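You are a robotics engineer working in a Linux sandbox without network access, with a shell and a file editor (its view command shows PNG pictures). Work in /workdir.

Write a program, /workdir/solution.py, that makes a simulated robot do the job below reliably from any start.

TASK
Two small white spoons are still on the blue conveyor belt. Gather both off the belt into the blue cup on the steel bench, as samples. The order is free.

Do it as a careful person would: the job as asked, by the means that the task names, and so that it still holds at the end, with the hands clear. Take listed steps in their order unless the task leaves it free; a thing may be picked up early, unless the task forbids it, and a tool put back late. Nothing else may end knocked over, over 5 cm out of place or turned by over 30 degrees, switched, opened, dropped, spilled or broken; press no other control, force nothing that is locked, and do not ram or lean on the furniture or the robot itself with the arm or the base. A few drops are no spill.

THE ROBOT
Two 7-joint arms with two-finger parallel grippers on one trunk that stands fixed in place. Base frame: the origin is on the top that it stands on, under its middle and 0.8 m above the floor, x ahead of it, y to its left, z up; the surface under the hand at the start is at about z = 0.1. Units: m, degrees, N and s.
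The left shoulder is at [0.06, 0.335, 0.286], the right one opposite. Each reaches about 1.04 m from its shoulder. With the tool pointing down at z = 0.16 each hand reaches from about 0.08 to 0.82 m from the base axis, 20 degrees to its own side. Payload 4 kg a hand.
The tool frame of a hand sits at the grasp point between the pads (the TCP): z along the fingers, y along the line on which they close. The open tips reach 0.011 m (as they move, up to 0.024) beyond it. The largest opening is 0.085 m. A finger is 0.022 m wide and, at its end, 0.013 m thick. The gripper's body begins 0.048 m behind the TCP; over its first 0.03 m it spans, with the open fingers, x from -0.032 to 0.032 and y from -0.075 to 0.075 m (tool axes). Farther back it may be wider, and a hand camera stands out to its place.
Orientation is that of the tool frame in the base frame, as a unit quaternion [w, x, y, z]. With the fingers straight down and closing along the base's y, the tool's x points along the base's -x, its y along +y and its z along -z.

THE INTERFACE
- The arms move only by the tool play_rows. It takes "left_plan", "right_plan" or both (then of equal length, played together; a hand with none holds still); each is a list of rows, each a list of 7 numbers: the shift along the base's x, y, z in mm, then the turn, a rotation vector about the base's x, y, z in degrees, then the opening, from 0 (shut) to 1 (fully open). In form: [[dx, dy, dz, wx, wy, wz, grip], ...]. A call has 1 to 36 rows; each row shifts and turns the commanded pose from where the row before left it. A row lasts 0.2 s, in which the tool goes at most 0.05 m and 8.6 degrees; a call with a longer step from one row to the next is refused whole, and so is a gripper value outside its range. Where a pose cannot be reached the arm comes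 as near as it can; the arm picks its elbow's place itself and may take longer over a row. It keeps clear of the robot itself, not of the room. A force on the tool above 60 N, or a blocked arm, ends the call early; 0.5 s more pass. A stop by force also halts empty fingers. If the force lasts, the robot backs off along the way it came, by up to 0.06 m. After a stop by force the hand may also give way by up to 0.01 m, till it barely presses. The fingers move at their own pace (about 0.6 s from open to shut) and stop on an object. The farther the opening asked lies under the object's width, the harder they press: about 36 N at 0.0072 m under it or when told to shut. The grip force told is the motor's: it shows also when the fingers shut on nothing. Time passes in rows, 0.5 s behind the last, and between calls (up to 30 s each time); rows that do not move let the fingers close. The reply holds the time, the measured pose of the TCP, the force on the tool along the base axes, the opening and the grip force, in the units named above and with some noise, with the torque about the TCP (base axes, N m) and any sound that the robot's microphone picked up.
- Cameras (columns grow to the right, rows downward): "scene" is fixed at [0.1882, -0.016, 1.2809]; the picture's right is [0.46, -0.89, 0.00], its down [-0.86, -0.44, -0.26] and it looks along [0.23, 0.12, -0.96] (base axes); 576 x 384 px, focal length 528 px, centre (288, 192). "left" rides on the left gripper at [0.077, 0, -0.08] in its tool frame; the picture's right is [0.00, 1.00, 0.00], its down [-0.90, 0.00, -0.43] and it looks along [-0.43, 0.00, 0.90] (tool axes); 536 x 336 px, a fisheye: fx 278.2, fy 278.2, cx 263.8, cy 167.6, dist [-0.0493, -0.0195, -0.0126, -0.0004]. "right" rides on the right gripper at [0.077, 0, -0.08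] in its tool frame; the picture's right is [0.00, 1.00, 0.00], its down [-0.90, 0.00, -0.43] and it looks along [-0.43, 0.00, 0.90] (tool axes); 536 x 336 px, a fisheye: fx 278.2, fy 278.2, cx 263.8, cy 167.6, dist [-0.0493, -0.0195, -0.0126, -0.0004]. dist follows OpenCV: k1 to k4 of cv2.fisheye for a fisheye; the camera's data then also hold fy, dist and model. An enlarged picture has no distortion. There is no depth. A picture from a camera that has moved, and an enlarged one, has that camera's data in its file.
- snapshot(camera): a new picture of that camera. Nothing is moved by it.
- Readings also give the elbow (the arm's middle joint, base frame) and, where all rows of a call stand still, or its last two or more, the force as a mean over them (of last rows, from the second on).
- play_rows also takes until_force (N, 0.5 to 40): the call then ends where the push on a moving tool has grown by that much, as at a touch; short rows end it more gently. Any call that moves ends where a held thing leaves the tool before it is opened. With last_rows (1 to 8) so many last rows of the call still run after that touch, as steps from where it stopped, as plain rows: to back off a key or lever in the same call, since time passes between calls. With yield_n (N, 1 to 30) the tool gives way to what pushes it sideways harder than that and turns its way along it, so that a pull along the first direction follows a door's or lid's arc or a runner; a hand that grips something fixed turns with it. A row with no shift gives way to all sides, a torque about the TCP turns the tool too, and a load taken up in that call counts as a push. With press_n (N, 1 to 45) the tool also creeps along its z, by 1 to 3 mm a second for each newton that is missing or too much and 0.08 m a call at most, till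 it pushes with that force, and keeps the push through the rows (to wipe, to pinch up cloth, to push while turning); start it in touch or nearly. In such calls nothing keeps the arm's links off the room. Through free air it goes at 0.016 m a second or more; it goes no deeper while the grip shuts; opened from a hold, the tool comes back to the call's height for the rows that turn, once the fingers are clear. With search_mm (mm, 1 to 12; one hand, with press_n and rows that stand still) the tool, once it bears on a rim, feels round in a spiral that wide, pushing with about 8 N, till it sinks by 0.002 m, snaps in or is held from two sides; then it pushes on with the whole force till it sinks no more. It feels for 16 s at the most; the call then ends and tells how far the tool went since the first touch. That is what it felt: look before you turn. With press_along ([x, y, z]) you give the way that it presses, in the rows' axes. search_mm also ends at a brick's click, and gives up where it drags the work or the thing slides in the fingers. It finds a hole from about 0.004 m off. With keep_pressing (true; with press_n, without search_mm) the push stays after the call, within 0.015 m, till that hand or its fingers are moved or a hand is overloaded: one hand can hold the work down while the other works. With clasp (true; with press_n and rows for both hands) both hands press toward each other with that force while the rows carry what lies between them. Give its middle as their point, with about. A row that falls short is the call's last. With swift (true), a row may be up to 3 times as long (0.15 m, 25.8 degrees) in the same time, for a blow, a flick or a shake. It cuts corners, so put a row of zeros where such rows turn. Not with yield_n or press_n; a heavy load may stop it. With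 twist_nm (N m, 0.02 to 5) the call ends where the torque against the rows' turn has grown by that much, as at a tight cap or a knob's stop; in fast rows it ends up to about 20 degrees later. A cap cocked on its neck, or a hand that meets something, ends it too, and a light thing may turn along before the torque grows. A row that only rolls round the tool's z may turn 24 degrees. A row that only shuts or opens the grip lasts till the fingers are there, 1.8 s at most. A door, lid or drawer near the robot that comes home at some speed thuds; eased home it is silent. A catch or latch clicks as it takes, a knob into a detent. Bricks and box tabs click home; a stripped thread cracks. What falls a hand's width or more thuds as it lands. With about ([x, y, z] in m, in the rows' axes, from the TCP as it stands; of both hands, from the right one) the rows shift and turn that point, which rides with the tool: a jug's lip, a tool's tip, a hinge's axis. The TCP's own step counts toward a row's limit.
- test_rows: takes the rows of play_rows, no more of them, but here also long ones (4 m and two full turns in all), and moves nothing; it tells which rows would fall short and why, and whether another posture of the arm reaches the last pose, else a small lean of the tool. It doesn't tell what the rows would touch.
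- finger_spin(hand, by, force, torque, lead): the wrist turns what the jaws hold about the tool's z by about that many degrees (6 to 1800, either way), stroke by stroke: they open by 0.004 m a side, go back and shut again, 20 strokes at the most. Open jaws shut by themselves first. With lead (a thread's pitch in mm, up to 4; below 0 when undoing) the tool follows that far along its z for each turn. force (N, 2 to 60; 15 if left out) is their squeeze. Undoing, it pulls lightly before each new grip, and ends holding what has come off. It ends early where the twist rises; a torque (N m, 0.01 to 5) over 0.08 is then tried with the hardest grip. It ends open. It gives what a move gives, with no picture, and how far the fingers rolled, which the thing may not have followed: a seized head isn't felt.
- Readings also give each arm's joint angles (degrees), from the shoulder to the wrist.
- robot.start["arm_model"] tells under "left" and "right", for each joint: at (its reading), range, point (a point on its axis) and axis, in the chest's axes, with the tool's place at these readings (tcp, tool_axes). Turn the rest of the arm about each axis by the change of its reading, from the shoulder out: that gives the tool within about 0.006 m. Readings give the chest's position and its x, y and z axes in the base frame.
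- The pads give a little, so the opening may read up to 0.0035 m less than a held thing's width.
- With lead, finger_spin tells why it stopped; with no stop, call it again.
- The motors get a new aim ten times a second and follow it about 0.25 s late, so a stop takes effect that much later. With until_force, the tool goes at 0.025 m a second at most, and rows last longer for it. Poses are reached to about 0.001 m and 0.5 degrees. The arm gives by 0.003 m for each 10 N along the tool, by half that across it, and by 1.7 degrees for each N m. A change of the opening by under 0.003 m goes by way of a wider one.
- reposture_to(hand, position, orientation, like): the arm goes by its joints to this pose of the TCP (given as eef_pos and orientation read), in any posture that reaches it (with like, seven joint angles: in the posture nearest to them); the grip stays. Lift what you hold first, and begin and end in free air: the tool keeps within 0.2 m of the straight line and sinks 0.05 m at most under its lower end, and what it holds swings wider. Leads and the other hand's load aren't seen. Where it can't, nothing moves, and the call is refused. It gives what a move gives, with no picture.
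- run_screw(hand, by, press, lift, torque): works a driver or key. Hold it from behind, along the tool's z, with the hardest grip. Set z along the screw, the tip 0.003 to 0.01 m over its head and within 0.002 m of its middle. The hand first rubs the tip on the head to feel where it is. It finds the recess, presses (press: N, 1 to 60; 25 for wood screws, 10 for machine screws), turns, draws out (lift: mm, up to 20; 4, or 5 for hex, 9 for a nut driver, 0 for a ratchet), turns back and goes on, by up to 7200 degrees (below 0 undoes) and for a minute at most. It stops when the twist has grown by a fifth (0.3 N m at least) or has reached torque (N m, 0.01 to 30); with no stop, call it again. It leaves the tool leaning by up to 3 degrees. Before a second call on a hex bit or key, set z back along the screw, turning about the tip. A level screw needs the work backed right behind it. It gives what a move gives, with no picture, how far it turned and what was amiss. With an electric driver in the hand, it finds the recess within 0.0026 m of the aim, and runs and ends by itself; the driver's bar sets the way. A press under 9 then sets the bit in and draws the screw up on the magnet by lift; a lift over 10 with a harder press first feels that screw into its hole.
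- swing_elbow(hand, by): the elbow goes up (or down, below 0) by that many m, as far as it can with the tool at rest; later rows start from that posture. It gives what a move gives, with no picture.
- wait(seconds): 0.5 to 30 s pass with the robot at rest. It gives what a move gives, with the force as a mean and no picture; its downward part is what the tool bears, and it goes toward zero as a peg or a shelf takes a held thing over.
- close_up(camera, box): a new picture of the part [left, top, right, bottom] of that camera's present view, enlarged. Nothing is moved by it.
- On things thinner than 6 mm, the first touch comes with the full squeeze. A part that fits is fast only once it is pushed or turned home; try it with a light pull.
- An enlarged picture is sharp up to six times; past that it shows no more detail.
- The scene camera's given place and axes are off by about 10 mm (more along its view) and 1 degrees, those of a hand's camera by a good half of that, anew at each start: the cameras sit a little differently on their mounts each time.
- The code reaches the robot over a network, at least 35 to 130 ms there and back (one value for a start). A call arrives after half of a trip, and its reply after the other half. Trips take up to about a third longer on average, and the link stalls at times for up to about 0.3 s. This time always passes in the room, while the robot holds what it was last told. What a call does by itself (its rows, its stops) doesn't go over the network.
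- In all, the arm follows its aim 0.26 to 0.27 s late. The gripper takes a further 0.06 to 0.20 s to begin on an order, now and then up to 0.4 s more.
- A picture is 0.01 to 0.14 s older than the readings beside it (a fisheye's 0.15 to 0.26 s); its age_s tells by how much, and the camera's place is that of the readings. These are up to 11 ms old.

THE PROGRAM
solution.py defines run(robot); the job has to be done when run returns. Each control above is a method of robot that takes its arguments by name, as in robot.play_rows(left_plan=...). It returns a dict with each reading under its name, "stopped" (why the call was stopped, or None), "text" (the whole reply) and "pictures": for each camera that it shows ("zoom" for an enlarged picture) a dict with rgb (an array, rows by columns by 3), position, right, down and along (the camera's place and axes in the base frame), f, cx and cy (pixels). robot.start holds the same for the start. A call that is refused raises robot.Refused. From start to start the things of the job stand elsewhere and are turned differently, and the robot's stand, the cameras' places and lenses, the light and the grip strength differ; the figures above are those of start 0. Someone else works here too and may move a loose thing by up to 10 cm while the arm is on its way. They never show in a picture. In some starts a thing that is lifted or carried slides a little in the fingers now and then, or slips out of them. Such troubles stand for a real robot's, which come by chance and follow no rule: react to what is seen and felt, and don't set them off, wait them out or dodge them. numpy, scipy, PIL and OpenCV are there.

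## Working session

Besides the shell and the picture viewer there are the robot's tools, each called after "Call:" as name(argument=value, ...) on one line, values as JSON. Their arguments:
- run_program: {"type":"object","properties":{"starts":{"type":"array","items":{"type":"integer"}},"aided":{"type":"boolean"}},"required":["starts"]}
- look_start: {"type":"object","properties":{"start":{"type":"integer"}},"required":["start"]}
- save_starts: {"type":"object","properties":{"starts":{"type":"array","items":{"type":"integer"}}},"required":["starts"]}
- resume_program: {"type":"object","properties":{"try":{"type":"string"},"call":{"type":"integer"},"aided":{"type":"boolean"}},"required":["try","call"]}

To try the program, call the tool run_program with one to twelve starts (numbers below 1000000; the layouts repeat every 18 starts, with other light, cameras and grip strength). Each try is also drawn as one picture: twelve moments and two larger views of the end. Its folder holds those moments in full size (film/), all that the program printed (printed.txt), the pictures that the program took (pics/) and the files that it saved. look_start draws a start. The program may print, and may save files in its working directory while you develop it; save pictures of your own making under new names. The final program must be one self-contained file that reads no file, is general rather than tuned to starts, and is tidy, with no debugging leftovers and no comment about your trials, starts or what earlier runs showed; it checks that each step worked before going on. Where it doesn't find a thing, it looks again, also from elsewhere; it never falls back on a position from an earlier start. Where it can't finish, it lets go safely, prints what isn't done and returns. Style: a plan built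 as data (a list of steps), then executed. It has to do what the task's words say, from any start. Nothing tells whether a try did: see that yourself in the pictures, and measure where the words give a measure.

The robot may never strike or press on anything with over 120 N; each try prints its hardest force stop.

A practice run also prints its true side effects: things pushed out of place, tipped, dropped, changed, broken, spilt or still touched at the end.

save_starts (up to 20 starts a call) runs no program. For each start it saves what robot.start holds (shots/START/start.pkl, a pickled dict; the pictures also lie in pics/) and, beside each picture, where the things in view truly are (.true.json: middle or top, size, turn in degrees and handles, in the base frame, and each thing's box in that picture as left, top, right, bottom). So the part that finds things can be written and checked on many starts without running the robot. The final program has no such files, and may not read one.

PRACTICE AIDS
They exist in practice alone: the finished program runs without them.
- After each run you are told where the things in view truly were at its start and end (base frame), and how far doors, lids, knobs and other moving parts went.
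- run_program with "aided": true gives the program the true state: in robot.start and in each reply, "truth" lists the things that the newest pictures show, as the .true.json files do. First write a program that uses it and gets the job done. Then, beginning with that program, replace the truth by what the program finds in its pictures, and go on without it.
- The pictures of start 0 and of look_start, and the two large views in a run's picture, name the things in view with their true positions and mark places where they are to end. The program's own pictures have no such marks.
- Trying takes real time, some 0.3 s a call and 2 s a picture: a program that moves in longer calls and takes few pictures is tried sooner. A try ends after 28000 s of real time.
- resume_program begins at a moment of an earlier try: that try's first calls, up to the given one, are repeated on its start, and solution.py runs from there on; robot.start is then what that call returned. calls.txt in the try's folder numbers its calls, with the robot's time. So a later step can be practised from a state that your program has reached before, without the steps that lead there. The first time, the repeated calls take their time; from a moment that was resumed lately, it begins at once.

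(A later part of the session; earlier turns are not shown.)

View /workdir/m_right0.png

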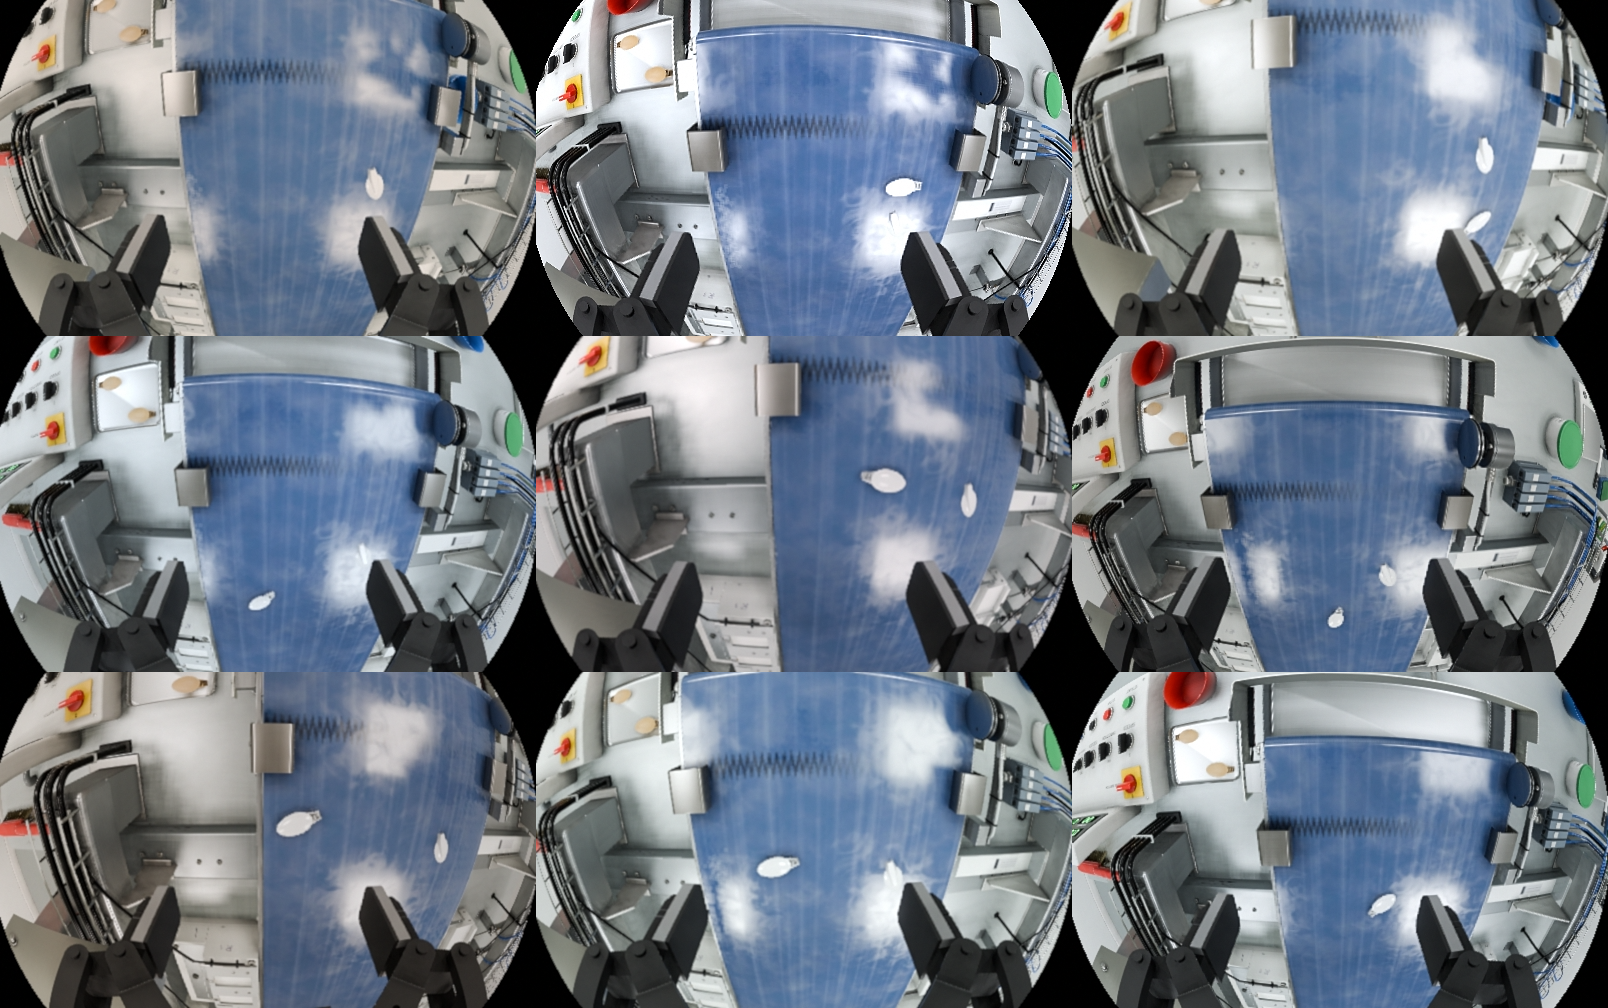

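View /workdir/m_left1.png

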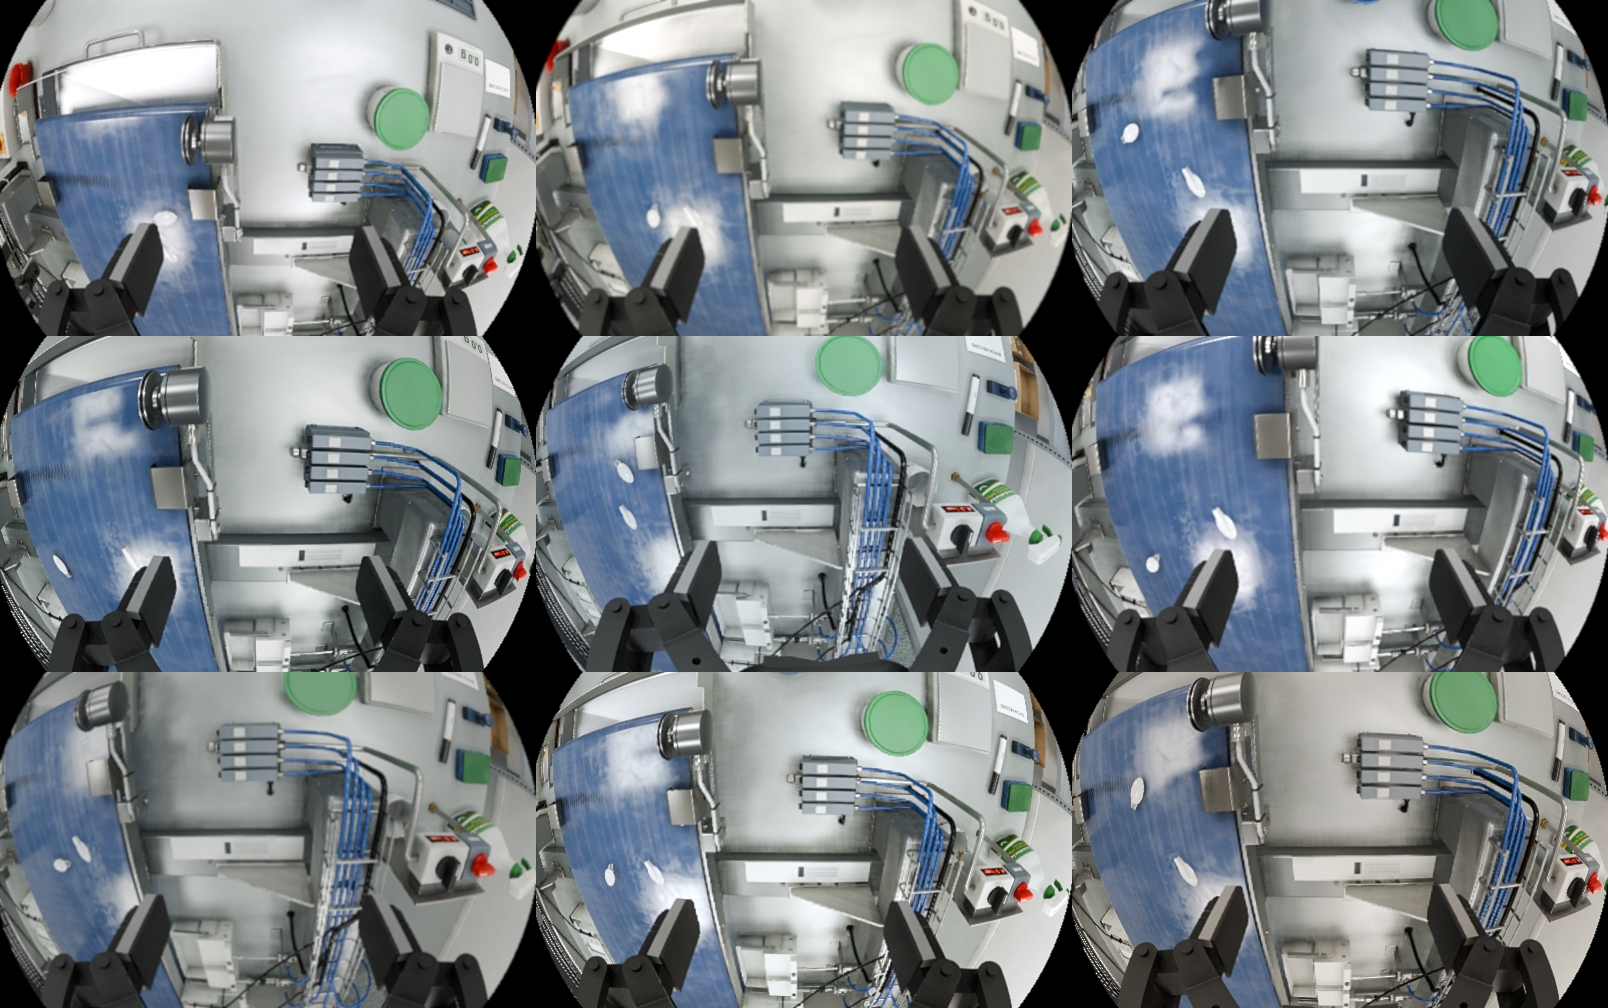

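```bash
cd /workdir; cat > t1.py <<'E'
import pickle,numpy as np
from scipy.spatial.transform import Rotation as R
np.set_printoptions(precision=3,suppress=True,linewidth=200)
for i in range(18):
    s=pickle.load(open(f'shots/{i}/start.pkl','rb'))
    for h in ('left','right'):
        q=s[h+'_orientation'];M=R.from_quat(q[1:]+q[:1]).as_matrix();p=s['pictures'][h]
        print(i,h,M.T@(p['position']-s[h+'_eef_pos']),M.T@p['along'],p['f'],p['cx'],p['cy'],p['dist'],q,s[h+'_joint angles'])
    print('   ',s['chest position'],s['arm_model']['left']['point'][1],s['arm_model']['right']['point'][1],s['pictures']['scene'].keys())
E
python3 t1.py
```

```text
0 left [ 0.077  0.001 -0.08 ] [-0.431 -0.     0.902] 278.2 263.8 167.6 [-0.049 -0.019 -0.013 -0.   ] [0.0, 0.0, 1.0, 0.0] [-1.3, 11.6, -25.3, 96.2, 5.1, 73.4, 154.9]
0 right [ 0.076  0.    -0.079] [-0.431  0.     0.902] 278.2 263.8 167.6 [-0.049 -0.019 -0.013 -0.   ] [0.0, 0.0, 1.0, 0.0] [-1.7, 20.1, -40.9, 82.2, 13.1, 82.5, 140.9]
    [0.0, -0.0, 0.286] [0.0599, 0.3354, 0.0] [0.0598, -0.3354, 0.0] dict_keys(['position', 'right', 'down', 'along', 'f', 'cx', 'cy', 'age_s', 'rgb'])
1 left [ 0.077 -0.    -0.08 ] [-0.429 -0.002  0.903] 278.2 263.8 167.6 [-0.049 -0.019 -0.013 -0.   ] [0.0, 0.0, 1.0, 0.0] [0.0, 14.7, -30.5, 86.4, 7.5, 81.0, 149.1]
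1 right [ 0.078  0.    -0.079] [-0.429 -0.002  0.903] 278.2 263.8 167.6 [-0.049 -0.019 -0.013 -0.   ] [0.0, 0.0, 1.0, 0.0] [-15.4, 18.4, -52.3, 86.9, 14.6, 81.9, 142.5]
    [-0.0001, 0.0002, 0.2856] [0.06, 0.3354, 0.0] [0.0586, -0.3352, 0.0] dict_keys(['position', 'right', 'down', 'along', 'f', 'cx', 'cy', 'age_s', 'rgb'])
2 left [ 0.078  0.    -0.08 ] [-0.429 -0.001  0.903] 278.2 263.8 167.6 [-0.049 -0.019 -0.013 -0.   ] [0.0, 0.0, 1.0, 0.0] [-6.5, 7.2, -24.5, 99.4, 3.1, 74.0, 161.3]
2 right [ 0.077  0.    -0.079] [-0.429  0.001  0.903] 278.2 263.8 167.6 [-0.049 -0.019 -0.013 -0.   ] [0.001, 0.001, 1.0, 0.0] [-23.6, 31.8, -63.4, 80.8, 28.3, 84.4, 141.1]
    [0.0001, 0.0, 0.2856] [0.0594, 0.3353, 0.0] [0.0579, -0.3349, 0.0] dict_keys(['position', 'right', 'down', 'along', 'f', 'cx', 'cy', 'age_s', 'rgb'])
3 left [ 0.077 -0.001 -0.08 ] [-0.43  -0.001  0.903] 278.2 263.8 167.6 [-0.049 -0.019 -0.013 -0.   ] [0.0, 0.0, 1.0, 0.0] [11.6, 8.3, -27.7, 86.3, 3.8, 86.4, 140.8]
3 right [ 0.078  0.    -0.079] [-0.429 -0.     0.903] 278.2 263.8 167.6 [-0.049 -0.019 -0.013 -0.   ] [0.001, 0.0, 1.0, 0.0] [-14.2, 15.6, -47.5, 85.7, 11.5, 83.6, 146.5]
    [-0.0002, 0.0002, 0.2857] [0.0611, 0.3353, 0.0] [0.0587, -0.3352, 0.0] dict_keys(['position', 'right', 'down', 'along', 'f', 'cx', 'cy', 'age_s', 'rgb'])
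4 left [ 0.078 -0.001 -0.081] [-0.43   0.001  0.903] 278.2 263.8 167.6 [-0.049 -0.019 -0.013 -0.   ] [0.0, 0.0, 1.0, 0.0] [-9.8, 16.4, -44.3, 84.3, 11.4, 84.0, 145.5]
4 right [ 0.078  0.001 -0.079] [-0.431  0.001  0.902] 278.2 263.8 167.6 [-0.049 -0.019 -0.013 -0.   ] [0.0, 0.0, 1.0, 0.0] [-31.6, 28.0, -64.6, 85.2, 25.3, 82.7, 146.5]
    [-0.0, 0.0, 0.2858] [0.0591, 0.3353, 0.0] [0.0572, -0.3346, 0.0] dict_keys(['position', 'right', 'down', 'along', 'f', 'cx', 'cy', 'age_s', 'rgb'])
5 left [ 0.077  0.001 -0.081] [-0.432  0.     0.902] 278.2 263.8 167.6 [-0.049 -0.019 -0.013 -0.   ] [0.0, 0.0, 1.0, -0.001] [41.5, 37.4, -10.4, 51.4, 6.3, 91.5, 130.4]
5 right [ 0.076 -0.    -0.079] [-0.431 -0.001  0.902] 278.2 263.8 167.6 [-0.049 -0.019 -0.013 -0.   ] [0.0, 0.0, 1.0, 0.0] [1.0, 4.6, 28.6, 92.7, -2.2, 83.3, -152.2]
    [0.0, -0.0, 0.2858] [0.0636, 0.334, 0.0] [0.0601, -0.3354, 0.0] dict_keys(['position', 'right', 'down', 'along', 'f', 'cx', 'cy', 'age_s', 'rgb'])
6 left [ 0.078 -0.001 -0.08 ] [-0.429  0.     0.903] 278.2 263.8 167.6 [-0.049 -0.019 -0.013 -0.   ] [0.0, 0.0, 1.0, 0.0] [-12.3, 30.3, -48.3, 80.3, 22.6, 79.3, 143.8]
6 right [ 0.077  0.001 -0.079] [-0.43   0.     0.903] 278.2 263.8 167.6 [-0.049 -0.019 -0.013 -0.   ] [0.0, 0.0, 1.0, 0.0] [-41.8, 32.1, -78.0, 89.0, 31.5, 84.4, 142.5]
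    [-0.0001, 0.0001, 0.2857] [0.0589, 0.3353, 0.0] [0.0564, -0.334, 0.0] dict_keys(['position', 'right', 'down', 'along', 'f', 'cx', 'cy', 'age_s', 'rgb'])
7 left [ 0.078 -0.    -0.08 ] [-0.43  -0.002  0.903] 278.2 263.8 167.6 [-0.049 -0.019 -0.013 -0.   ] [0.0, 0.0, 1.0, 0.0] [34.5, 45.5, -9.9, 35.3, 7.1, 99.5, 139.7]
7 right [ 0.077  0.001 -0.079] [-0.43  -0.001  0.903] 278.2 263.8 167.6 [-0.049 -0.019 -0.013 -0.   ] [0.0, 0.0, 1.0, 0.0] [5.0, 21.3, 42.4, 83.2, -14.3, 81.0, -142.3]
    [-0.0, -0.0001, 0.2858] [0.063, 0.3344, 0.0] [0.0605, -0.3354, 0.0] dict_keys(['position', 'right', 'down', 'along', 'f', 'cx', 'cy', 'age_s', 'rgb'])
8 left [ 0.077 -0.001 -0.081] [-0.429  0.     0.903] 278.2 263.8 167.6 [-0.049 -0.019 -0.013 -0.   ] [0.0, 0.0, 1.0, 0.0] [32.3, 42.9, -9.9, 40.1, 6.7, 97.4, 141.3]
8 right [ 0.078  0.    -0.079] [-0.429  0.001  0.903] 278.2 263.8 167.6 [-0.049 -0.019 -0.013 -0.   ] [0.0, 0.0, 1.0, 0.0] [-15.1, 12.1, 25.7, 86.1, -5.3, 83.0, -139.1]
    [-0.0001, -0.0001, 0.2859] [0.0629, 0.3345, 0.0] [0.0586, -0.3352, 0.0] dict_keys(['position', 'right', 'down', 'along', 'f', 'cx', 'cy', 'age_s', 'rgb'])
9 left [ 0.078 -0.001 -0.081] [-0.43  -0.001  0.903] 278.2 263.8 167.6 [-0.049 -0.019 -0.013 -0.   ] [0.0, 0.0, 1.0, 0.0] [26.8, -0.4, -2.0, 95.7, 0.0, 84.7, 151.2]
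9 right [ 0.077  0.001 -0.079] [-0.43  -0.001  0.903] 278.2 263.8 167.6 [-0.049 -0.019 -0.013 -0.   ] [0.0, 0.0, 1.0, 0.0] [2.1, 21.0, -37.5, 82.5, 12.7, 80.8, 140.2]
    [0.0, -0.0, 0.2859] [0.0624, 0.3348, 0.0] [0.0602, -0.3354, 0.0] dict_keys(['position', 'right', 'down', 'along', 'f', 'cx', 'cy', 'age_s', 'rgb'])
10 left [ 0.077  0.001 -0.08 ] [-0.431 -0.     0.902] 278.2 263.8 167.6 [-0.049 -0.019 -0.013 -0.   ] [0.0, 0.0, 1.0, 0.0] [11.4, 5.0, -23.7, 86.9, 2.0, 88.5, 145.0]
10 right [ 0.076 -0.001 -0.079] [-0.43   0.001  0.903] 278.2 263.8 167.6 [-0.049 -0.019 -0.013 -0.   ] [0.001, 0.001, 1.0, 0.0] [-26.9, 31.9, -67.6, 80.3, 29.3, 86.7, 141.0]
    [-0.0001, -0.0, 0.2857] [0.0611, 0.3353, 0.0] [0.0576, -0.3348, 0.0] dict_keys(['position', 'right', 'down', 'along', 'f', 'cx', 'cy', 'age_s', 'rgb'])
11 left [ 0.077 -0.    -0.08 ] [-0.431 -0.001  0.903] 278.2 263.8 167.6 [-0.049 -0.019 -0.013 -0.   ] [0.0, 0.0, 1.0, 0.0] [-9.5, 17.2, -45.2, 83.9, 12.2, 84.0, 144.3]
11 right [ 0.078 -0.001 -0.079] [-0.431 -0.001  0.902] 278.2 263.8 167.6 [-0.049 -0.019 -0.013 -0.   ] [0.0, 0.0, 1.0, 0.0] [-8.7, 19.0, -44.6, 90.1, 13.6, 76.4, 142.5]
    [-0.0, -0.0002, 0.2859] [0.0591, 0.3353, 0.0] [0.0592, -0.3353, 0.0] dict_keys(['position', 'right', 'down', 'along', 'f', 'cx', 'cy', 'age_s', 'rgb'])
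12 left [ 0.077 -0.001 -0.08 ] [-0.43  -0.001  0.903] 278.2 263.8 167.6 [-0.049 -0.019 -0.013 -0.   ] [0.0, 0.0, 1.0, 0.0] [4.1, 16.9, -28.3, 87.6, 8.1, 77.5, 146.8]
12 right [ 0.078  0.001 -0.079] [-0.429 -0.001  0.903] 278.2 263.8 167.6 [-0.049 -0.019 -0.013 -0.   ] [0.001, 0.0, 1.0, 0.001] [-27.7, 18.3, -63.7, 90.1, 16.5, 81.8, 142.9]
    [0.0, 0.0001, 0.2859] [0.0604, 0.3354, 0.0] [0.0575, -0.3348, 0.0] dict_keys(['position', 'right', 'down', 'along', 'f', 'cx', 'cy', 'age_s', 'rgb'])
13 left [ 0.076 -0.001 -0.08 ] [-0.43  -0.     0.903] 278.2 263.8 167.6 [-0.049 -0.019 -0.013 -0.   ] [0.0, 0.0, 1.0, 0.0] [46.5, 37.6, 4.1, 37.2, -2.6, 105.3, 136.1]
13 right [ 0.077 -0.    -0.078] [-0.43  -0.     0.903] 278.2 263.8 167.6 [-0.049 -0.019 -0.013 -0.   ] [0.0, 0.0, 1.0, 0.0] [-30.9, 18.2, 12.7, 87.6, -4.1, 74.7, -135.9]
    [0.0, 0.0003, 0.2858] [0.0639, 0.3337, 0.0] [0.0572, -0.3346, 0.0] dict_keys(['position', 'right', 'down', 'along', 'f', 'cx', 'cy', 'age_s', 'rgb'])
14 left [ 0.078 -0.    -0.081] [-0.43  -0.002  0.903] 278.2 263.8 167.6 [-0.049 -0.019 -0.013 -0.   ] [0.0, 0.0, 1.0, 0.0] [-9.9, 18.8, -47.7, 84.5, 13.9, 82.8, 142.1]
14 right [ 0.077  0.001 -0.079] [-0.429 -0.001  0.903] 278.2 263.8 167.6 [-0.049 -0.019 -0.013 -0.   ] [0.0, 0.0, 1.0, 0.0] [-15.9, 18.2, -54.6, 80.4, 14.8, 88.8, 142.4]
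    [0.0, 0.0, 0.2858] [0.0591, 0.3353, 0.0] [0.0585, -0.3352, 0.0] dict_keys(['position', 'right', 'down', 'along', 'f', 'cx', 'cy', 'age_s', 'rgb'])
15 left [ 0.076 -0.001 -0.081] [-0.431  0.     0.902] 278.2 263.8 167.6 [-0.049 -0.019 -0.013 -0.   ] [0.001, 0.001, 1.0, 0.0] [59.8, 18.8, 82.5, 87.9, -18.7, 89.5, -157.6]
15 right [ 0.078 -0.    -0.079] [-0.432 -0.     0.902] 278.2 263.8 167.6 [-0.049 -0.019 -0.013 -0.   ] [0.0, 0.0, 1.0, 0.0] [20.3, 22.5, -19.7, 67.4, 7.4, 91.3, 141.5]
    [0.0001, 0.0001, 0.2857] [0.0646, 0.3327, 0.0] [0.0619, -0.335, 0.0] dict_keys(['position', 'right', 'down', 'along', 'f', 'cx', 'cy', 'age_s', 'rgb'])
16 left [ 0.076 -0.001 -0.08 ] [-0.43  -0.001  0.903] 278.2 263.8 167.6 [-0.049 -0.019 -0.013 -0.   ] [0.0, 0.0, 1.0, 0.0] [131.9, -40.4, 65.7, 91.8, 37.5, 104.0, 118.1]
16 right [ 0.078  0.    -0.079] [-0.431 -0.     0.902] 278.2 263.8 167.6 [-0.049 -0.019 -0.013 -0.   ] [0.0, 0.0, 1.0, 0.0] [9.8, 7.8, -29.1, 85.1, 3.8, 88.1, 141.2]
    [0.0, -0.0003, 0.2858] [0.064, 0.3264, 0.0] [0.0609, -0.3353, 0.0] dict_keys(['position', 'right', 'down', 'along', 'f', 'cx', 'cy', 'age_s', 'rgb'])
17 left [ 0.078  0.    -0.08 ] [-0.43   0.001  0.903] 278.2 263.8 167.6 [-0.049 -0.019 -0.013 -0.   ] [0.0, 0.0, 1.0, 0.0] [-8.2, 15.5, -39.5, 90.4, 10.0, 77.7, 147.6]
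17 right [ 0.076  0.001 -0.079] [-0.43   0.     0.903] 278.2 263.8 167.6 [-0.049 -0.019 -0.013 -0.   ] [0.0, 0.0, 1.0, 0.0] [0.2, 22.3, -40.0, 86.2, 14.5, 76.7, 138.5]
    [-0.0001, 0.0001, 0.2857] [0.0592, 0.3353, 0.0] [0.06, -0.3354, 0.0] dict_keys(['position', 'right', 'down', 'along', 'f', 'cx', 'cy', 'age_s', 'rgb'])
```

Call:
look_start(start=14)

```text
time_s: 0.0
left_eef_pos: [0.43, 0.1627, 0.3382]
left_orientation: [0.0, 0.0, 1.0, 0.0]
left_force: [-0.3, -0.5, 0.1]
left_wrist_torque: [0.02, 0.0, -0.02]
left_width: 0.085
left_gripper_force: 0.1
left_joint angles: [-9.9, 18.8, -47.7, 84.5, 13.9, 82.8, 142.1]
left_elbow: [0.1879, 0.3585, 0.6868]
right_eef_pos: [0.4247, -0.1758, 0.3728]
right_orientation: [0.0, 0.0, 1.0, 0.0]
right_force: [1.1, 0.2, 0.3]
right_wrist_torque: [0.03, 0.0, 0.04]
right_width: 0.085
right_gripper_force: 0.0
right_joint angles: [-15.9, 18.2, -54.6, 80.4, 14.8, 88.8, 142.4]
right_elbow: [0.1804, -0.3756, 0.6867]
chest position: [0.0, 0.0, 0.2858]
chest axes: [[1.0, -0.0002, 0.0], [0.0002, 1.0, 0.0], [0.0, 0.0, 1.0]]
pictures: runs/002_start14/pics/000_scene.png, runs/002_start14/pics/000_right.png, runs/002_start14/pics/000_left.png
```

View /workdir/runs/002_start14/pics/000_scene.png

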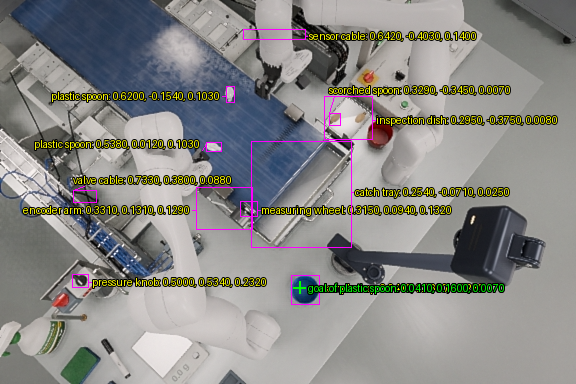

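```bash
cd /workdir; cat > xlib.py <<'E'
import numpy as np, pickle, time
from scipy.spatial.transform import Rotation as Rot
np.set_printoptions(precision=4,suppress=True,linewidth=200)
def qm(q): return Rot.from_quat([q[1],q[2],q[3],q[0]]).as_matrix()
DOWN=np.diag([-1.,1,-1])
def ori(yaw): return Rot.from_euler('z',yaw,degrees=True).as_matrix()@DOWN
class X:
    def __init__(s,robot):
        s.r=robot; s.last=robot.start; s.g={'left':1,'right':1}; s.log=[]
    def pos(s,h): return np.array(s.last[h+'_eef_pos'])
    def R(s,h): return qm(s.last[h+'_orientation'])
    def rows(s,h,p,M=None,g=None,step=0.04,p0=None,M0=None):
        p0=s.pos(h) if p0 is None else p0; M0=s.R(h) if M0 is None else M0
        d=np.array(p)-p0; w=np.zeros(3) if M is None else Rot.from_matrix(M@M0.T).as_rotvec(degrees=True)
        n=int(max(1,np.ceil(np.linalg.norm(d)/step),np.ceil(np.linalg.norm(w)/8)))
        return [list(map(float,[*(d/n*1000),*(w/n),s.g[h] if g is None else g]))]*n
    def move(s,h,p,M=None,g=None,step=0.04,**k):
        rows=s.rows(h,p,M,g,step)
        if g is not None: s.g[h]=g
        while rows:
            s.last=s.r.play_rows(**{h+'_plan':rows[:36]},**k); rows=rows[36:]
        s.log.append(s.last)
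        print('move',h,np.array(p),'->',s.pos(h),s.last['stopped'],s.last[h+'_joint angles'],s.last[h+'_force'],s.last[h+'_width'],list(s.last.get('pictures',{})))
        return s.last
    def snap(s,c):
        r=s.r.snapshot(camera=c); s.log.append(r); return r
    def save(s): pickle.dump(s.log,open('log.pkl','wb'))
def things(r,n): return [t for t in r['truth'] if t['name']==n] if isinstance(r['truth'],list) else [t for t in r['truth']['things'] if t['name']==n]
E
cat xlib.py > solution.py; cat >> solution.py <<'E'
def run(robot):
    x=X(robot)
    print(type(robot.start['truth']), str(robot.start['truth'])[:600])
    print([a for a in dir(robot) if not a.startswith('_')])
    cup=np.array(things(robot.start,'sample cup')[0]['centre'])
    for h in ('left','right'):
        for yaw in (0,90,-90):
            r=robot.test_rows(**{h+'_plan':x.rows(h,[cup[0],cup[1],0.25],ori(yaw))+x.rows(h,[0,0,-0.17],p0=np.zeros(3))})
            print(h,yaw,r)
    r=x.move('left',[0.3,0.55,0.45],ori(0))
    print(r['text']); print(r.keys())
    sp=things(robot.start,'plastic spoon')
    for t in sp:
        c=np.array(t['centre'])
        x.move('right',c+[0,0,0.1],ori(t['yaw']))
        r=x.snap('right'); print(r['text'],r.keys())
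        x.move('right',c+[0,0,0.05],ori(t['yaw']),g=0.55)
        x.snap('right')
        r=robot.close_up(camera='right',box=[200,120,330,250]); x.log.append(r); print(r['text'],{k:v for k,v in r['pictures']['zoom'].items() if k!='rgb'},r['pictures']['zoom']['rgb'].shape)
        x.move('right',c+[0,0,0.1],ori(t['yaw']))
    x.move('right',[0.3,0.05,0.3],ori(45))
    x.move('right',[cup[0],cup[1],0.2],ori(90))
    x.snap('right');x.snap('scene')
    x.save()
E
```

```text
(no output)
```

Call:
run_program(starts=[14], aided=true)

```text
start 14: the program ran to its end; ended at 21 s after 23 calls; force stops 0; side effects: none; picture: runs/003_start14/film.png
truly, at the start (base frame, m): plastic spoon middle [0.538, 0.012, 0.103], turned 22.0 degrees; sample cup middle [0.041, 0.16, 0.028], turned -104.0 degrees; plastic spoon middle [0.62, -0.154, 0.103], turned -47.0 degrees; encoder arm middle [0.331, 0.131, 0.129], turned to -0.0 degrees (shut 0.0, open 100.0); measuring wheel middle [0.315, 0.094, 0.132], turned to -0.0 degrees (shut 0.0, open 360.0); sensor cable middle [0.642, -0.403, 0.14]; tub lid middle [0.3, 0.405, 0.056], turned -90.0 degrees; pressure knob middle [0.5, 0.534, 0.232], turned to 180.0 degrees (shut 0.0, open 180.0); catch tray middle [0.254, -0.071, 0.025], turned -90.0 degrees; scorched spoon middle [0.329, -0.345, 0.007], turned -93.0 degrees; batch tub middle [0.3, 0.405, 0.029], turned -90.0 degrees; inspection dish middle [0.295, -0.375, 0.008], turned -90.0 degrees; air hose middle [0.771, 0.375, 0.151]; valve cable middle [0.733, 0.38, 0.088]
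truly, at the end (base frame, m): plastic spoon middle [0.489, 0.075, 0.103], turned 18.0 degrees; sample cup middle [0.041, 0.16, 0.028], turned -104.0 degrees; plastic spoon middle [0.62, -0.154, 0.103], turned -47.0 degrees; measuring wheel middle [0.315, 0.094, 0.132], turned to -0.0 degrees (shut 0.0, open 360.0); pressure knob middle [0.5, 0.534, 0.232], turned to 180.0 degrees (shut 0.0, open 180.0); encoder arm middle [0.331, 0.131, 0.129], turned to -0.0 degrees (shut 0.0, open 100.0); air shut-off valve middle [0.5, 0.6, 0.231], turned to 90.0 degrees (shut 0.0, open 90.0); catch tray middle [0.254, -0.071, 0.025], turned -90.0 degrees; tub lid middle [0.3, 0.405, 0.056], turned -90.0 degrees; spray bottle trigger middle [0.518, 0.784, 0.225], turned to -0.0 degrees (shut 0.0, open 20.0); batch tub middle [0.3, 0.405, 0.029], turned -90.0 degrees; tare key middle [0.162, 0.507, 0.036], slid to -0.0 (shut 0.0, open 0.002); bench scale middle [0.23, 0.55, 0.021], turned -90.0 degrees; sample tray middle [0.0, 0.55, 0.006], turned -90.0 degrees
truly, parts that move: encoder arm turns from 0 (shut) to 100 (open) degrees: -0 at the start, -0 to -0 on the way, -0 at the end; measuring wheel turns from 0 (shut) to 360 (open) degrees: -0 at the start, -0 to -0 on the way, -0 at the end; pressure knob turns from 0 (shut) to 180 (open) degrees: 180 at the start, 180 to 180 on the way, 180 at the end; air shut-off valve turns from 0 (shut) to 90 (open) degrees: 90 at the start, 90 to 90 on the way, 90 at the end; spray bottle trigger turns from 0 (shut) to 20 (open) degrees: -0 at the start, -0 to -0 on the way, -0 at the end; tare key slides from 0 (shut) to 2 (open) mm: -0 at the start, -0 to -0 on the way, -0 at the end; front pusher slides from 0 (shut) to 60 (open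) mm: 0 at the start, 0 to 0 on the way, 0 at the end
angles: [-16.0, 18.2, -54.6, 80.4, 14.8, 88.8, 142.4]
right_elbow: [0.1804, -0.3756, 0.6867]
left joints allow a turn about the tool's z of: [0.0, -360.0]
chest position: [0.0, 0.0, 0.2858]
chest axes: [[1.0, 0.0, 0.0], [0.0, 1.0, 0.0], [0.0, 0.0, 1.0]]
dict_keys(['stopped', 'text', 'time_s', 'left_eef_pos', 'left_orientation', 'left_force', 'left_wrist_torque', 'left_width', 'left_gripper_force', 'left_joint angles', 'left_elbow', 'right_eef_pos', 'right_orientation', 'right_force', 'right_wrist_torque', 'right_width', 'right_gripper_force', 'right_joint angles', 'right_elbow', "left joints allow a turn about the tool's z of", 'chest position', 'chest axes', 'truth', 'pictures'])
move right [0.538 0.012 0.203] -> [0.537  0.0114 0.2027] None [15.2, 50.4, -47.8, 62.0, 35.1, 80.9, 145.2] [-0.4, 0.1, -1.0] 0.085 []
taken dict_keys(['stopped', 'text', 'taken', 'truth', 'pictures'])
move right [0.538 0.012 0.153] -> [0.5382 0.0099 0.1544] None [15.0, 52.8, -46.3, 66.6, 37.0, 74.7, 143.3] [0.9, 0.1, -0.4] 0.047 []
3.89 times; it has an f, cx and cy of its own {'position': array([ 0.4663, -0.0176,  0.2334]), 'right': array([-0.372 ,  0.9282, -0.0053]), 'down': array([0.837 , 0.3379, 0.4303]), 'along': array([ 0.4012,  0.1557, -0.9027]), 'f': 1082.8, 'cx': 262.5, 'cy': 193.7, 'age_s': 0.213} (536, 536, 3)
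move right [0.538 0.012 0.203] -> [0.5379 0.0134 0.2048] None [15.6, 50.3, -47.6, 61.5, 35.0, 81.1, 145.8] [0.0, -0.8, -0.6] 0.047 []
move right [ 0.62  -0.154  0.203] -> [ 0.6205 -0.1517  0.2001] None [3.0, 46.8, -32.6, 61.9, 23.7, 77.4, 100.6] [-0.8, -0.1, -0.1] 0.047 []
taken dict_keys(['stopped', 'text', 'taken', 'truth', 'pictures'])
move right [ 0.62  -0.154  0.153] -> [ 0.619  -0.1531  0.1518] None [2.7, 49.0, -31.7, 67.0, 25.0, 70.6, 99.4] [-1.2, -0.3, 0.7] 0.047 []
3.89 times; it has an f, cx and cy of its own {'position': array([ 0.5663, -0.0957,  0.2309]), 'right': array([ 0.7323,  0.681 , -0.0045]), 'down': array([ 0.616 , -0.6595,  0.4309]), 'along': array([ 0.2904, -0.3183, -0.9023]), 'f': 1082.8, 'cx': 262.5, 'cy': 193.7, 'age_s': 0.209} (536, 536, 3)
move right [ 0.62  -0.154  0.203] -> [ 0.6219 -0.1539  0.203 ] None [2.9, 46.6, -32.5, 61.6, 23.6, 77.7, 101.2] [-0.1, 0.4, -0.7] 0.047 []
move right [0.3  0.05 0.3 ] -> [0.301  0.047  0.3022] None [20.0, 31.9, -63.1, 82.0, 28.4, 83.1, 142.2] [-0.4, 0.6, -0.1] 0.047 []
move right [0.041 0.16  0.2  ] -> [0.0393 0.16   0.1982] None [58.3, 45.6, -63.8, 85.3, 41.2, 75.2, 144.1] [-0.1, -0.1, 0.4] 0.047 []
```

```bash
cd /workdir; ls runs/003_start14 runs/003_start14/*/; head -c 5000 runs/003_start14/printed.txt | cut -c1-700; cat runs/003_start14/calls.txt | cut -c1-200
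```

```text
runs/003_start14:
calls.txt
film
film.png
log.pkl
pics
printed.txt
solution.py

runs/003_start14/film/:
00_0s.png
01_0s.png
02_5s.png
03_5s.png
04_11s.png
05_11s.png
06_19s.png
07_19s.png
08_21s.png
09_21s.png
10_21s.png
11_21s.png

runs/003_start14/pics/:
000_left.json
000_left.png
000_right.json
000_right.png
000_scene.json
000_scene.png
010_right.json
010_right.png
012_right.json
012_right.png
013_zoom.json
013_zoom.png
017_right.json
017_right.png
019_right.json
019_right.png
020_zoom.json
020_zoom.png
025_right.json
025_right.png
026_scene.json
026_scene.png
<class 'list'> [{'name': 'plastic spoon', 'centre': [0.538, 0.012, 0.103], 'size': [0.052, 0.026, 0.006], 'yaw': 22.0, 'tilt': 180, 'foot_top_z': [0.1, 0.106]}, {'name': 'sample cup', 'centre': [0.041, 0.16, 0.028], 'size': [0.084, 0.082, 0.055], 'yaw': -104.0, 'tilt': 0, 'foot_top_z': [0.0, 0.055]}, {'name': 'plastic spoon', 'centre': [0.62, -0.154, 0.103], 'size': [0.052, 0.026, 0.006], 'yaw': -47.0, 'tilt': 0, 'foot_top_z': [0.1, 0.106]}, {'name': 'encoder arm', 'centre': [0.331, 0.131, 0.129], 'handles': [[0.315, 0.132, 0.132]], 'moves': 'turns', 'axis': [0.0, 1.0, 0.0], 'pivot': [0.47, 0.146, 0.112], 'n
['Refused', 'start']
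left 0 {'stopped': None, 'text': 'left hand would fall short: row 14, 15 (row 14: joint 4 at its end (1 is at the shoulder); short by 0.022 m and 0.0 degrees; no clear posture reaches the last pose from here; it does with the tool turned by [11.0, 11.0, 0.0] degrees about the base axes)', 'left hand would fall short': 'row 14, 15 (row 14: joint 4 at its end (1 is at the shoulder); short by 0.022 m and 0.0 degrees; no clear posture reaches the last pose from here; it does with the tool turned by [11.0, 11.0, 0.0] degrees about the base axes)', 'truth': [{'name': 'plastic spoon', 'centre': [0.538, 0.012, 0.103], 'size': [0.052, 0.026, 0.006], 'yaw': 22.0, 'tilt': 180, 'foot_top_z': [0.1, 0.106
left 90 {'stopped': None, 'text': 'left hand would fall short: row 16, 17 (row 16: joint 4 at its end (1 is at the shoulder); short by 0.019 m and 0.0 degrees; no clear posture reaches the last pose from here; it does with the tool turned by [11.0, 11.0, 0.0] degrees about the base axes)', 'left hand would fall short': 'row 16, 17 (row 16: joint 4 at its end (1 is at the shoulder); short by 0.019 m and 0.0 degrees; no clear posture reaches the last pose from here; it does with the tool turned by [11.0, 11.0, 0.0] degrees about the base axes)', 'truth': [{'name': 'plastic spoon', 'centre': [0.538, 0.012, 0.103], 'size': [0.052, 0.026, 0.006], 'yaw': 22.0, 'tilt': 180, 'foot_top_z': [0.1, 0.10
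1 0.1 s test_rows
2 0.2 s test_rows
3 0.2 s test_rows
4 0.3 s test_rows
5 0.4 s test_rows
6 0.5 s test_rows
7 5.2 s play_rows
8 8.0 s play_rows
9 8.0 s snapshot
10 9.8 s play_rows
11 9.9 s snapshot
12 10.0 s close_up
13 11.0 s play_rows
14 13.3 s play_rows
15 13.4 s snapshot
16 14.4 s play_rows
17 14.5 s snapshot
18 14.6 s close_up
19 15.6 s play_rows
20 18.6 s play_rows
21 20.9 s play_rows
22 21.0 s snapshot
23 21.1 s snapshot
```

View /workdir/runs/003_start14/film.png

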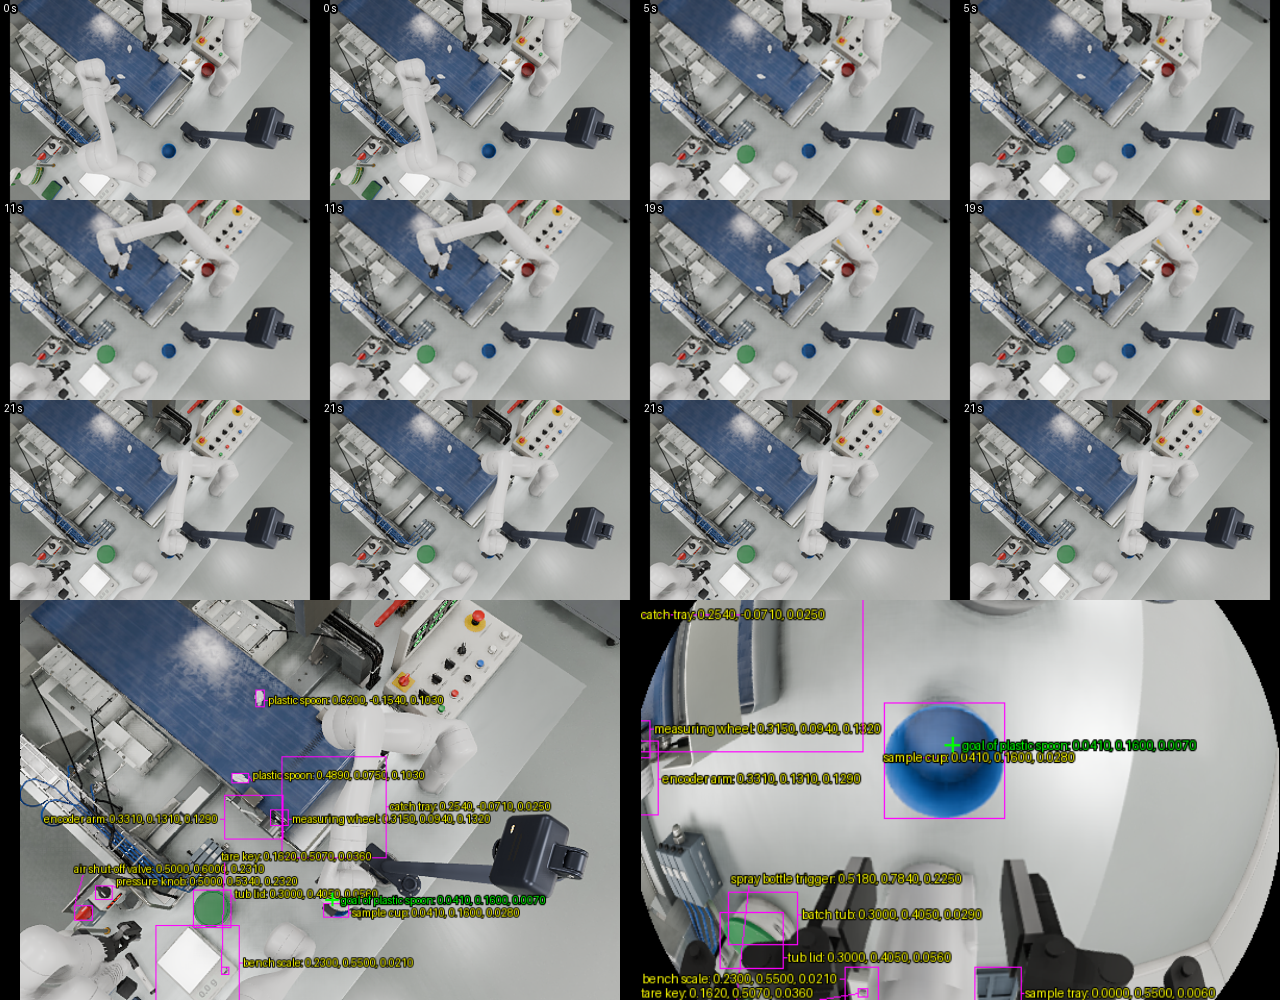

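```bash
cd /workdir; cat > mont.py <<'E'
import sys
from PIL import Image, ImageDraw
def mont(out,files,cols=3,scale=1.0):
    ims=[Image.open(f).convert('RGB') for f in files]
    w=max(i.width for i in ims);h=max(i.height for i in ims)
    M=Image.new('RGB',(w*cols,h*((len(ims)+cols-1)//cols)))
    for k,i in enumerate(ims):
        ImageDraw.Draw(i).text((2,2),files[k].replace('runs/','').replace('pics/','')[-30:],fill=(255,255,0))
        M.paste(i,(w*(k%cols),h*(k//cols)))
    if scale!=1: M=M.resize((int(M.width*scale),int(M.height*scale)),Image.LANCZOS)
    M.save(out)
if __name__=='__main__': mont(sys.argv[1],sys.argv[4:],int(sys.argv[2]),float(sys.argv[3]))
E
cd runs/003_start14/pics; python3 /workdir/mont.py /workdir/m.png 3 1 010_right.png 012_right.png 013_zoom.png 017_right.png 019_right.png 020_zoom.png; grep -o "^[a-z]* -\?[0-9]* {'stopped': None, 'text': '[^']*'" ../printed.txt; grep -v truth ../printed.txt | head -24
```

```text
left 0 {'stopped': None, 'text': 'left hand would fall short: row 14, 15 (row 14: joint 4 at its end (1 is at the shoulder); short by 0.022 m and 0.0 degrees; no clear posture reaches the last pose from here; it does with the tool turned by [11.0, 11.0, 0.0] degrees about the base axes)'
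left 90 {'stopped': None, 'text': 'left hand would fall short: row 16, 17 (row 16: joint 4 at its end (1 is at the shoulder); short by 0.019 m and 0.0 degrees; no clear posture reaches the last pose from here; it does with the tool turned by [11.0, 11.0, 0.0] degrees about the base axes)'
left -90 {'stopped': None, 'text': 'left hand would fall short: row 16, 17 (row 16: joint 4 at its end (1 is at the shoulder); short by 0.017 m and 0.0 degrees; no clear posture reaches the last pose from here; it does with the tool turned by [11.0, 11.0, 0.0] degrees about the base axes)'
right 0 {'stopped': None, 'text': 'every row is in reach'
right 90 {'stopped': None, 'text': 'every row is in reach'
right -90 {'stopped': None, 'text': 'every row is in reach'
<class 'list'> [{'name': 'plastic spoon', 'centre': [0.538, 0.012, 0.103], 'size': [0.052, 0.026, 0.006], 'yaw': 22.0, 'tilt': 180, 'foot_top_z': [0.1, 0.106]}, {'name': 'sample cup', 'centre': [0.041, 0.16, 0.028], 'size': [0.084, 0.082, 0.055], 'yaw': -104.0, 'tilt': 0, 'foot_top_z': [0.0, 0.055]}, {'name': 'plastic spoon', 'centre': [0.62, -0.154, 0.103], 'size': [0.052, 0.026, 0.006], 'yaw': -47.0, 'tilt': 0, 'foot_top_z': [0.1, 0.106]}, {'name': 'encoder arm', 'centre': [0.331, 0.131, 0.129], 'handles': [[0.315, 0.132, 0.132]], 'moves': 'turns', 'axis': [0.0, 1.0, 0.0], 'pivot': [0.47, 0.146, 0.112], 'n
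['Refused', 'start']
move left [0.3  0.55 0.45] -> [0.3005 0.5482 0.4511] None [-96.4, 37.1, -113.7, 76.7, 37.5, 114.8, 175.4] [-0.2, -0.6, 0.7] 0.085 []
time_s: 5.2
left_eef_pos: [0.3005, 0.5482, 0.4511]
left_orientation: [0.0, 0.0, 1.0, 0.0]
left_force: [-0.2, -0.6, 0.7]
left_wrist_torque: [0.02, 0.02, 0.0]
left_width: 0.085
left_gripper_force: 0.1
left_joint angles: [-96.4, 37.1, -113.7, 76.7, 37.5, 114.8, 175.4]
left_elbow: [0.0172, 0.578, 0.6224]
right_eef_pos: [0.4247, -0.1758, 0.3728]
right_orientation: [0.0, 0.0, 1.0, 0.0]
right_force: [0.3, 0.5, -0.1]
right_wrist_torque: [0.0, 0.02, 0.01]
right_width: 0.085
right_gripper_force: 0.2
right_joint angles: [-16.0, 18.2, -54.6, 80.4, 14.8, 88.8, 142.4]
right_elbow: [0.1804, -0.3756, 0.6867]
left joints allow a turn about the tool's z of: [0.0, -360.0]
chest position: [0.0, 0.0, 0.2858]
chest axes: [[1.0, 0.0, 0.0], [0.0, 1.0, 0.0], [0.0, 0.0, 1.0]]
move right [0.538 0.012 0.203] -> [0.537  0.0114 0.2027] None [15.2, 50.4, -47.8, 62.0, 35.1, 80.9, 145.2] [-0.4, 0.1, -1.0] 0.085 []
```

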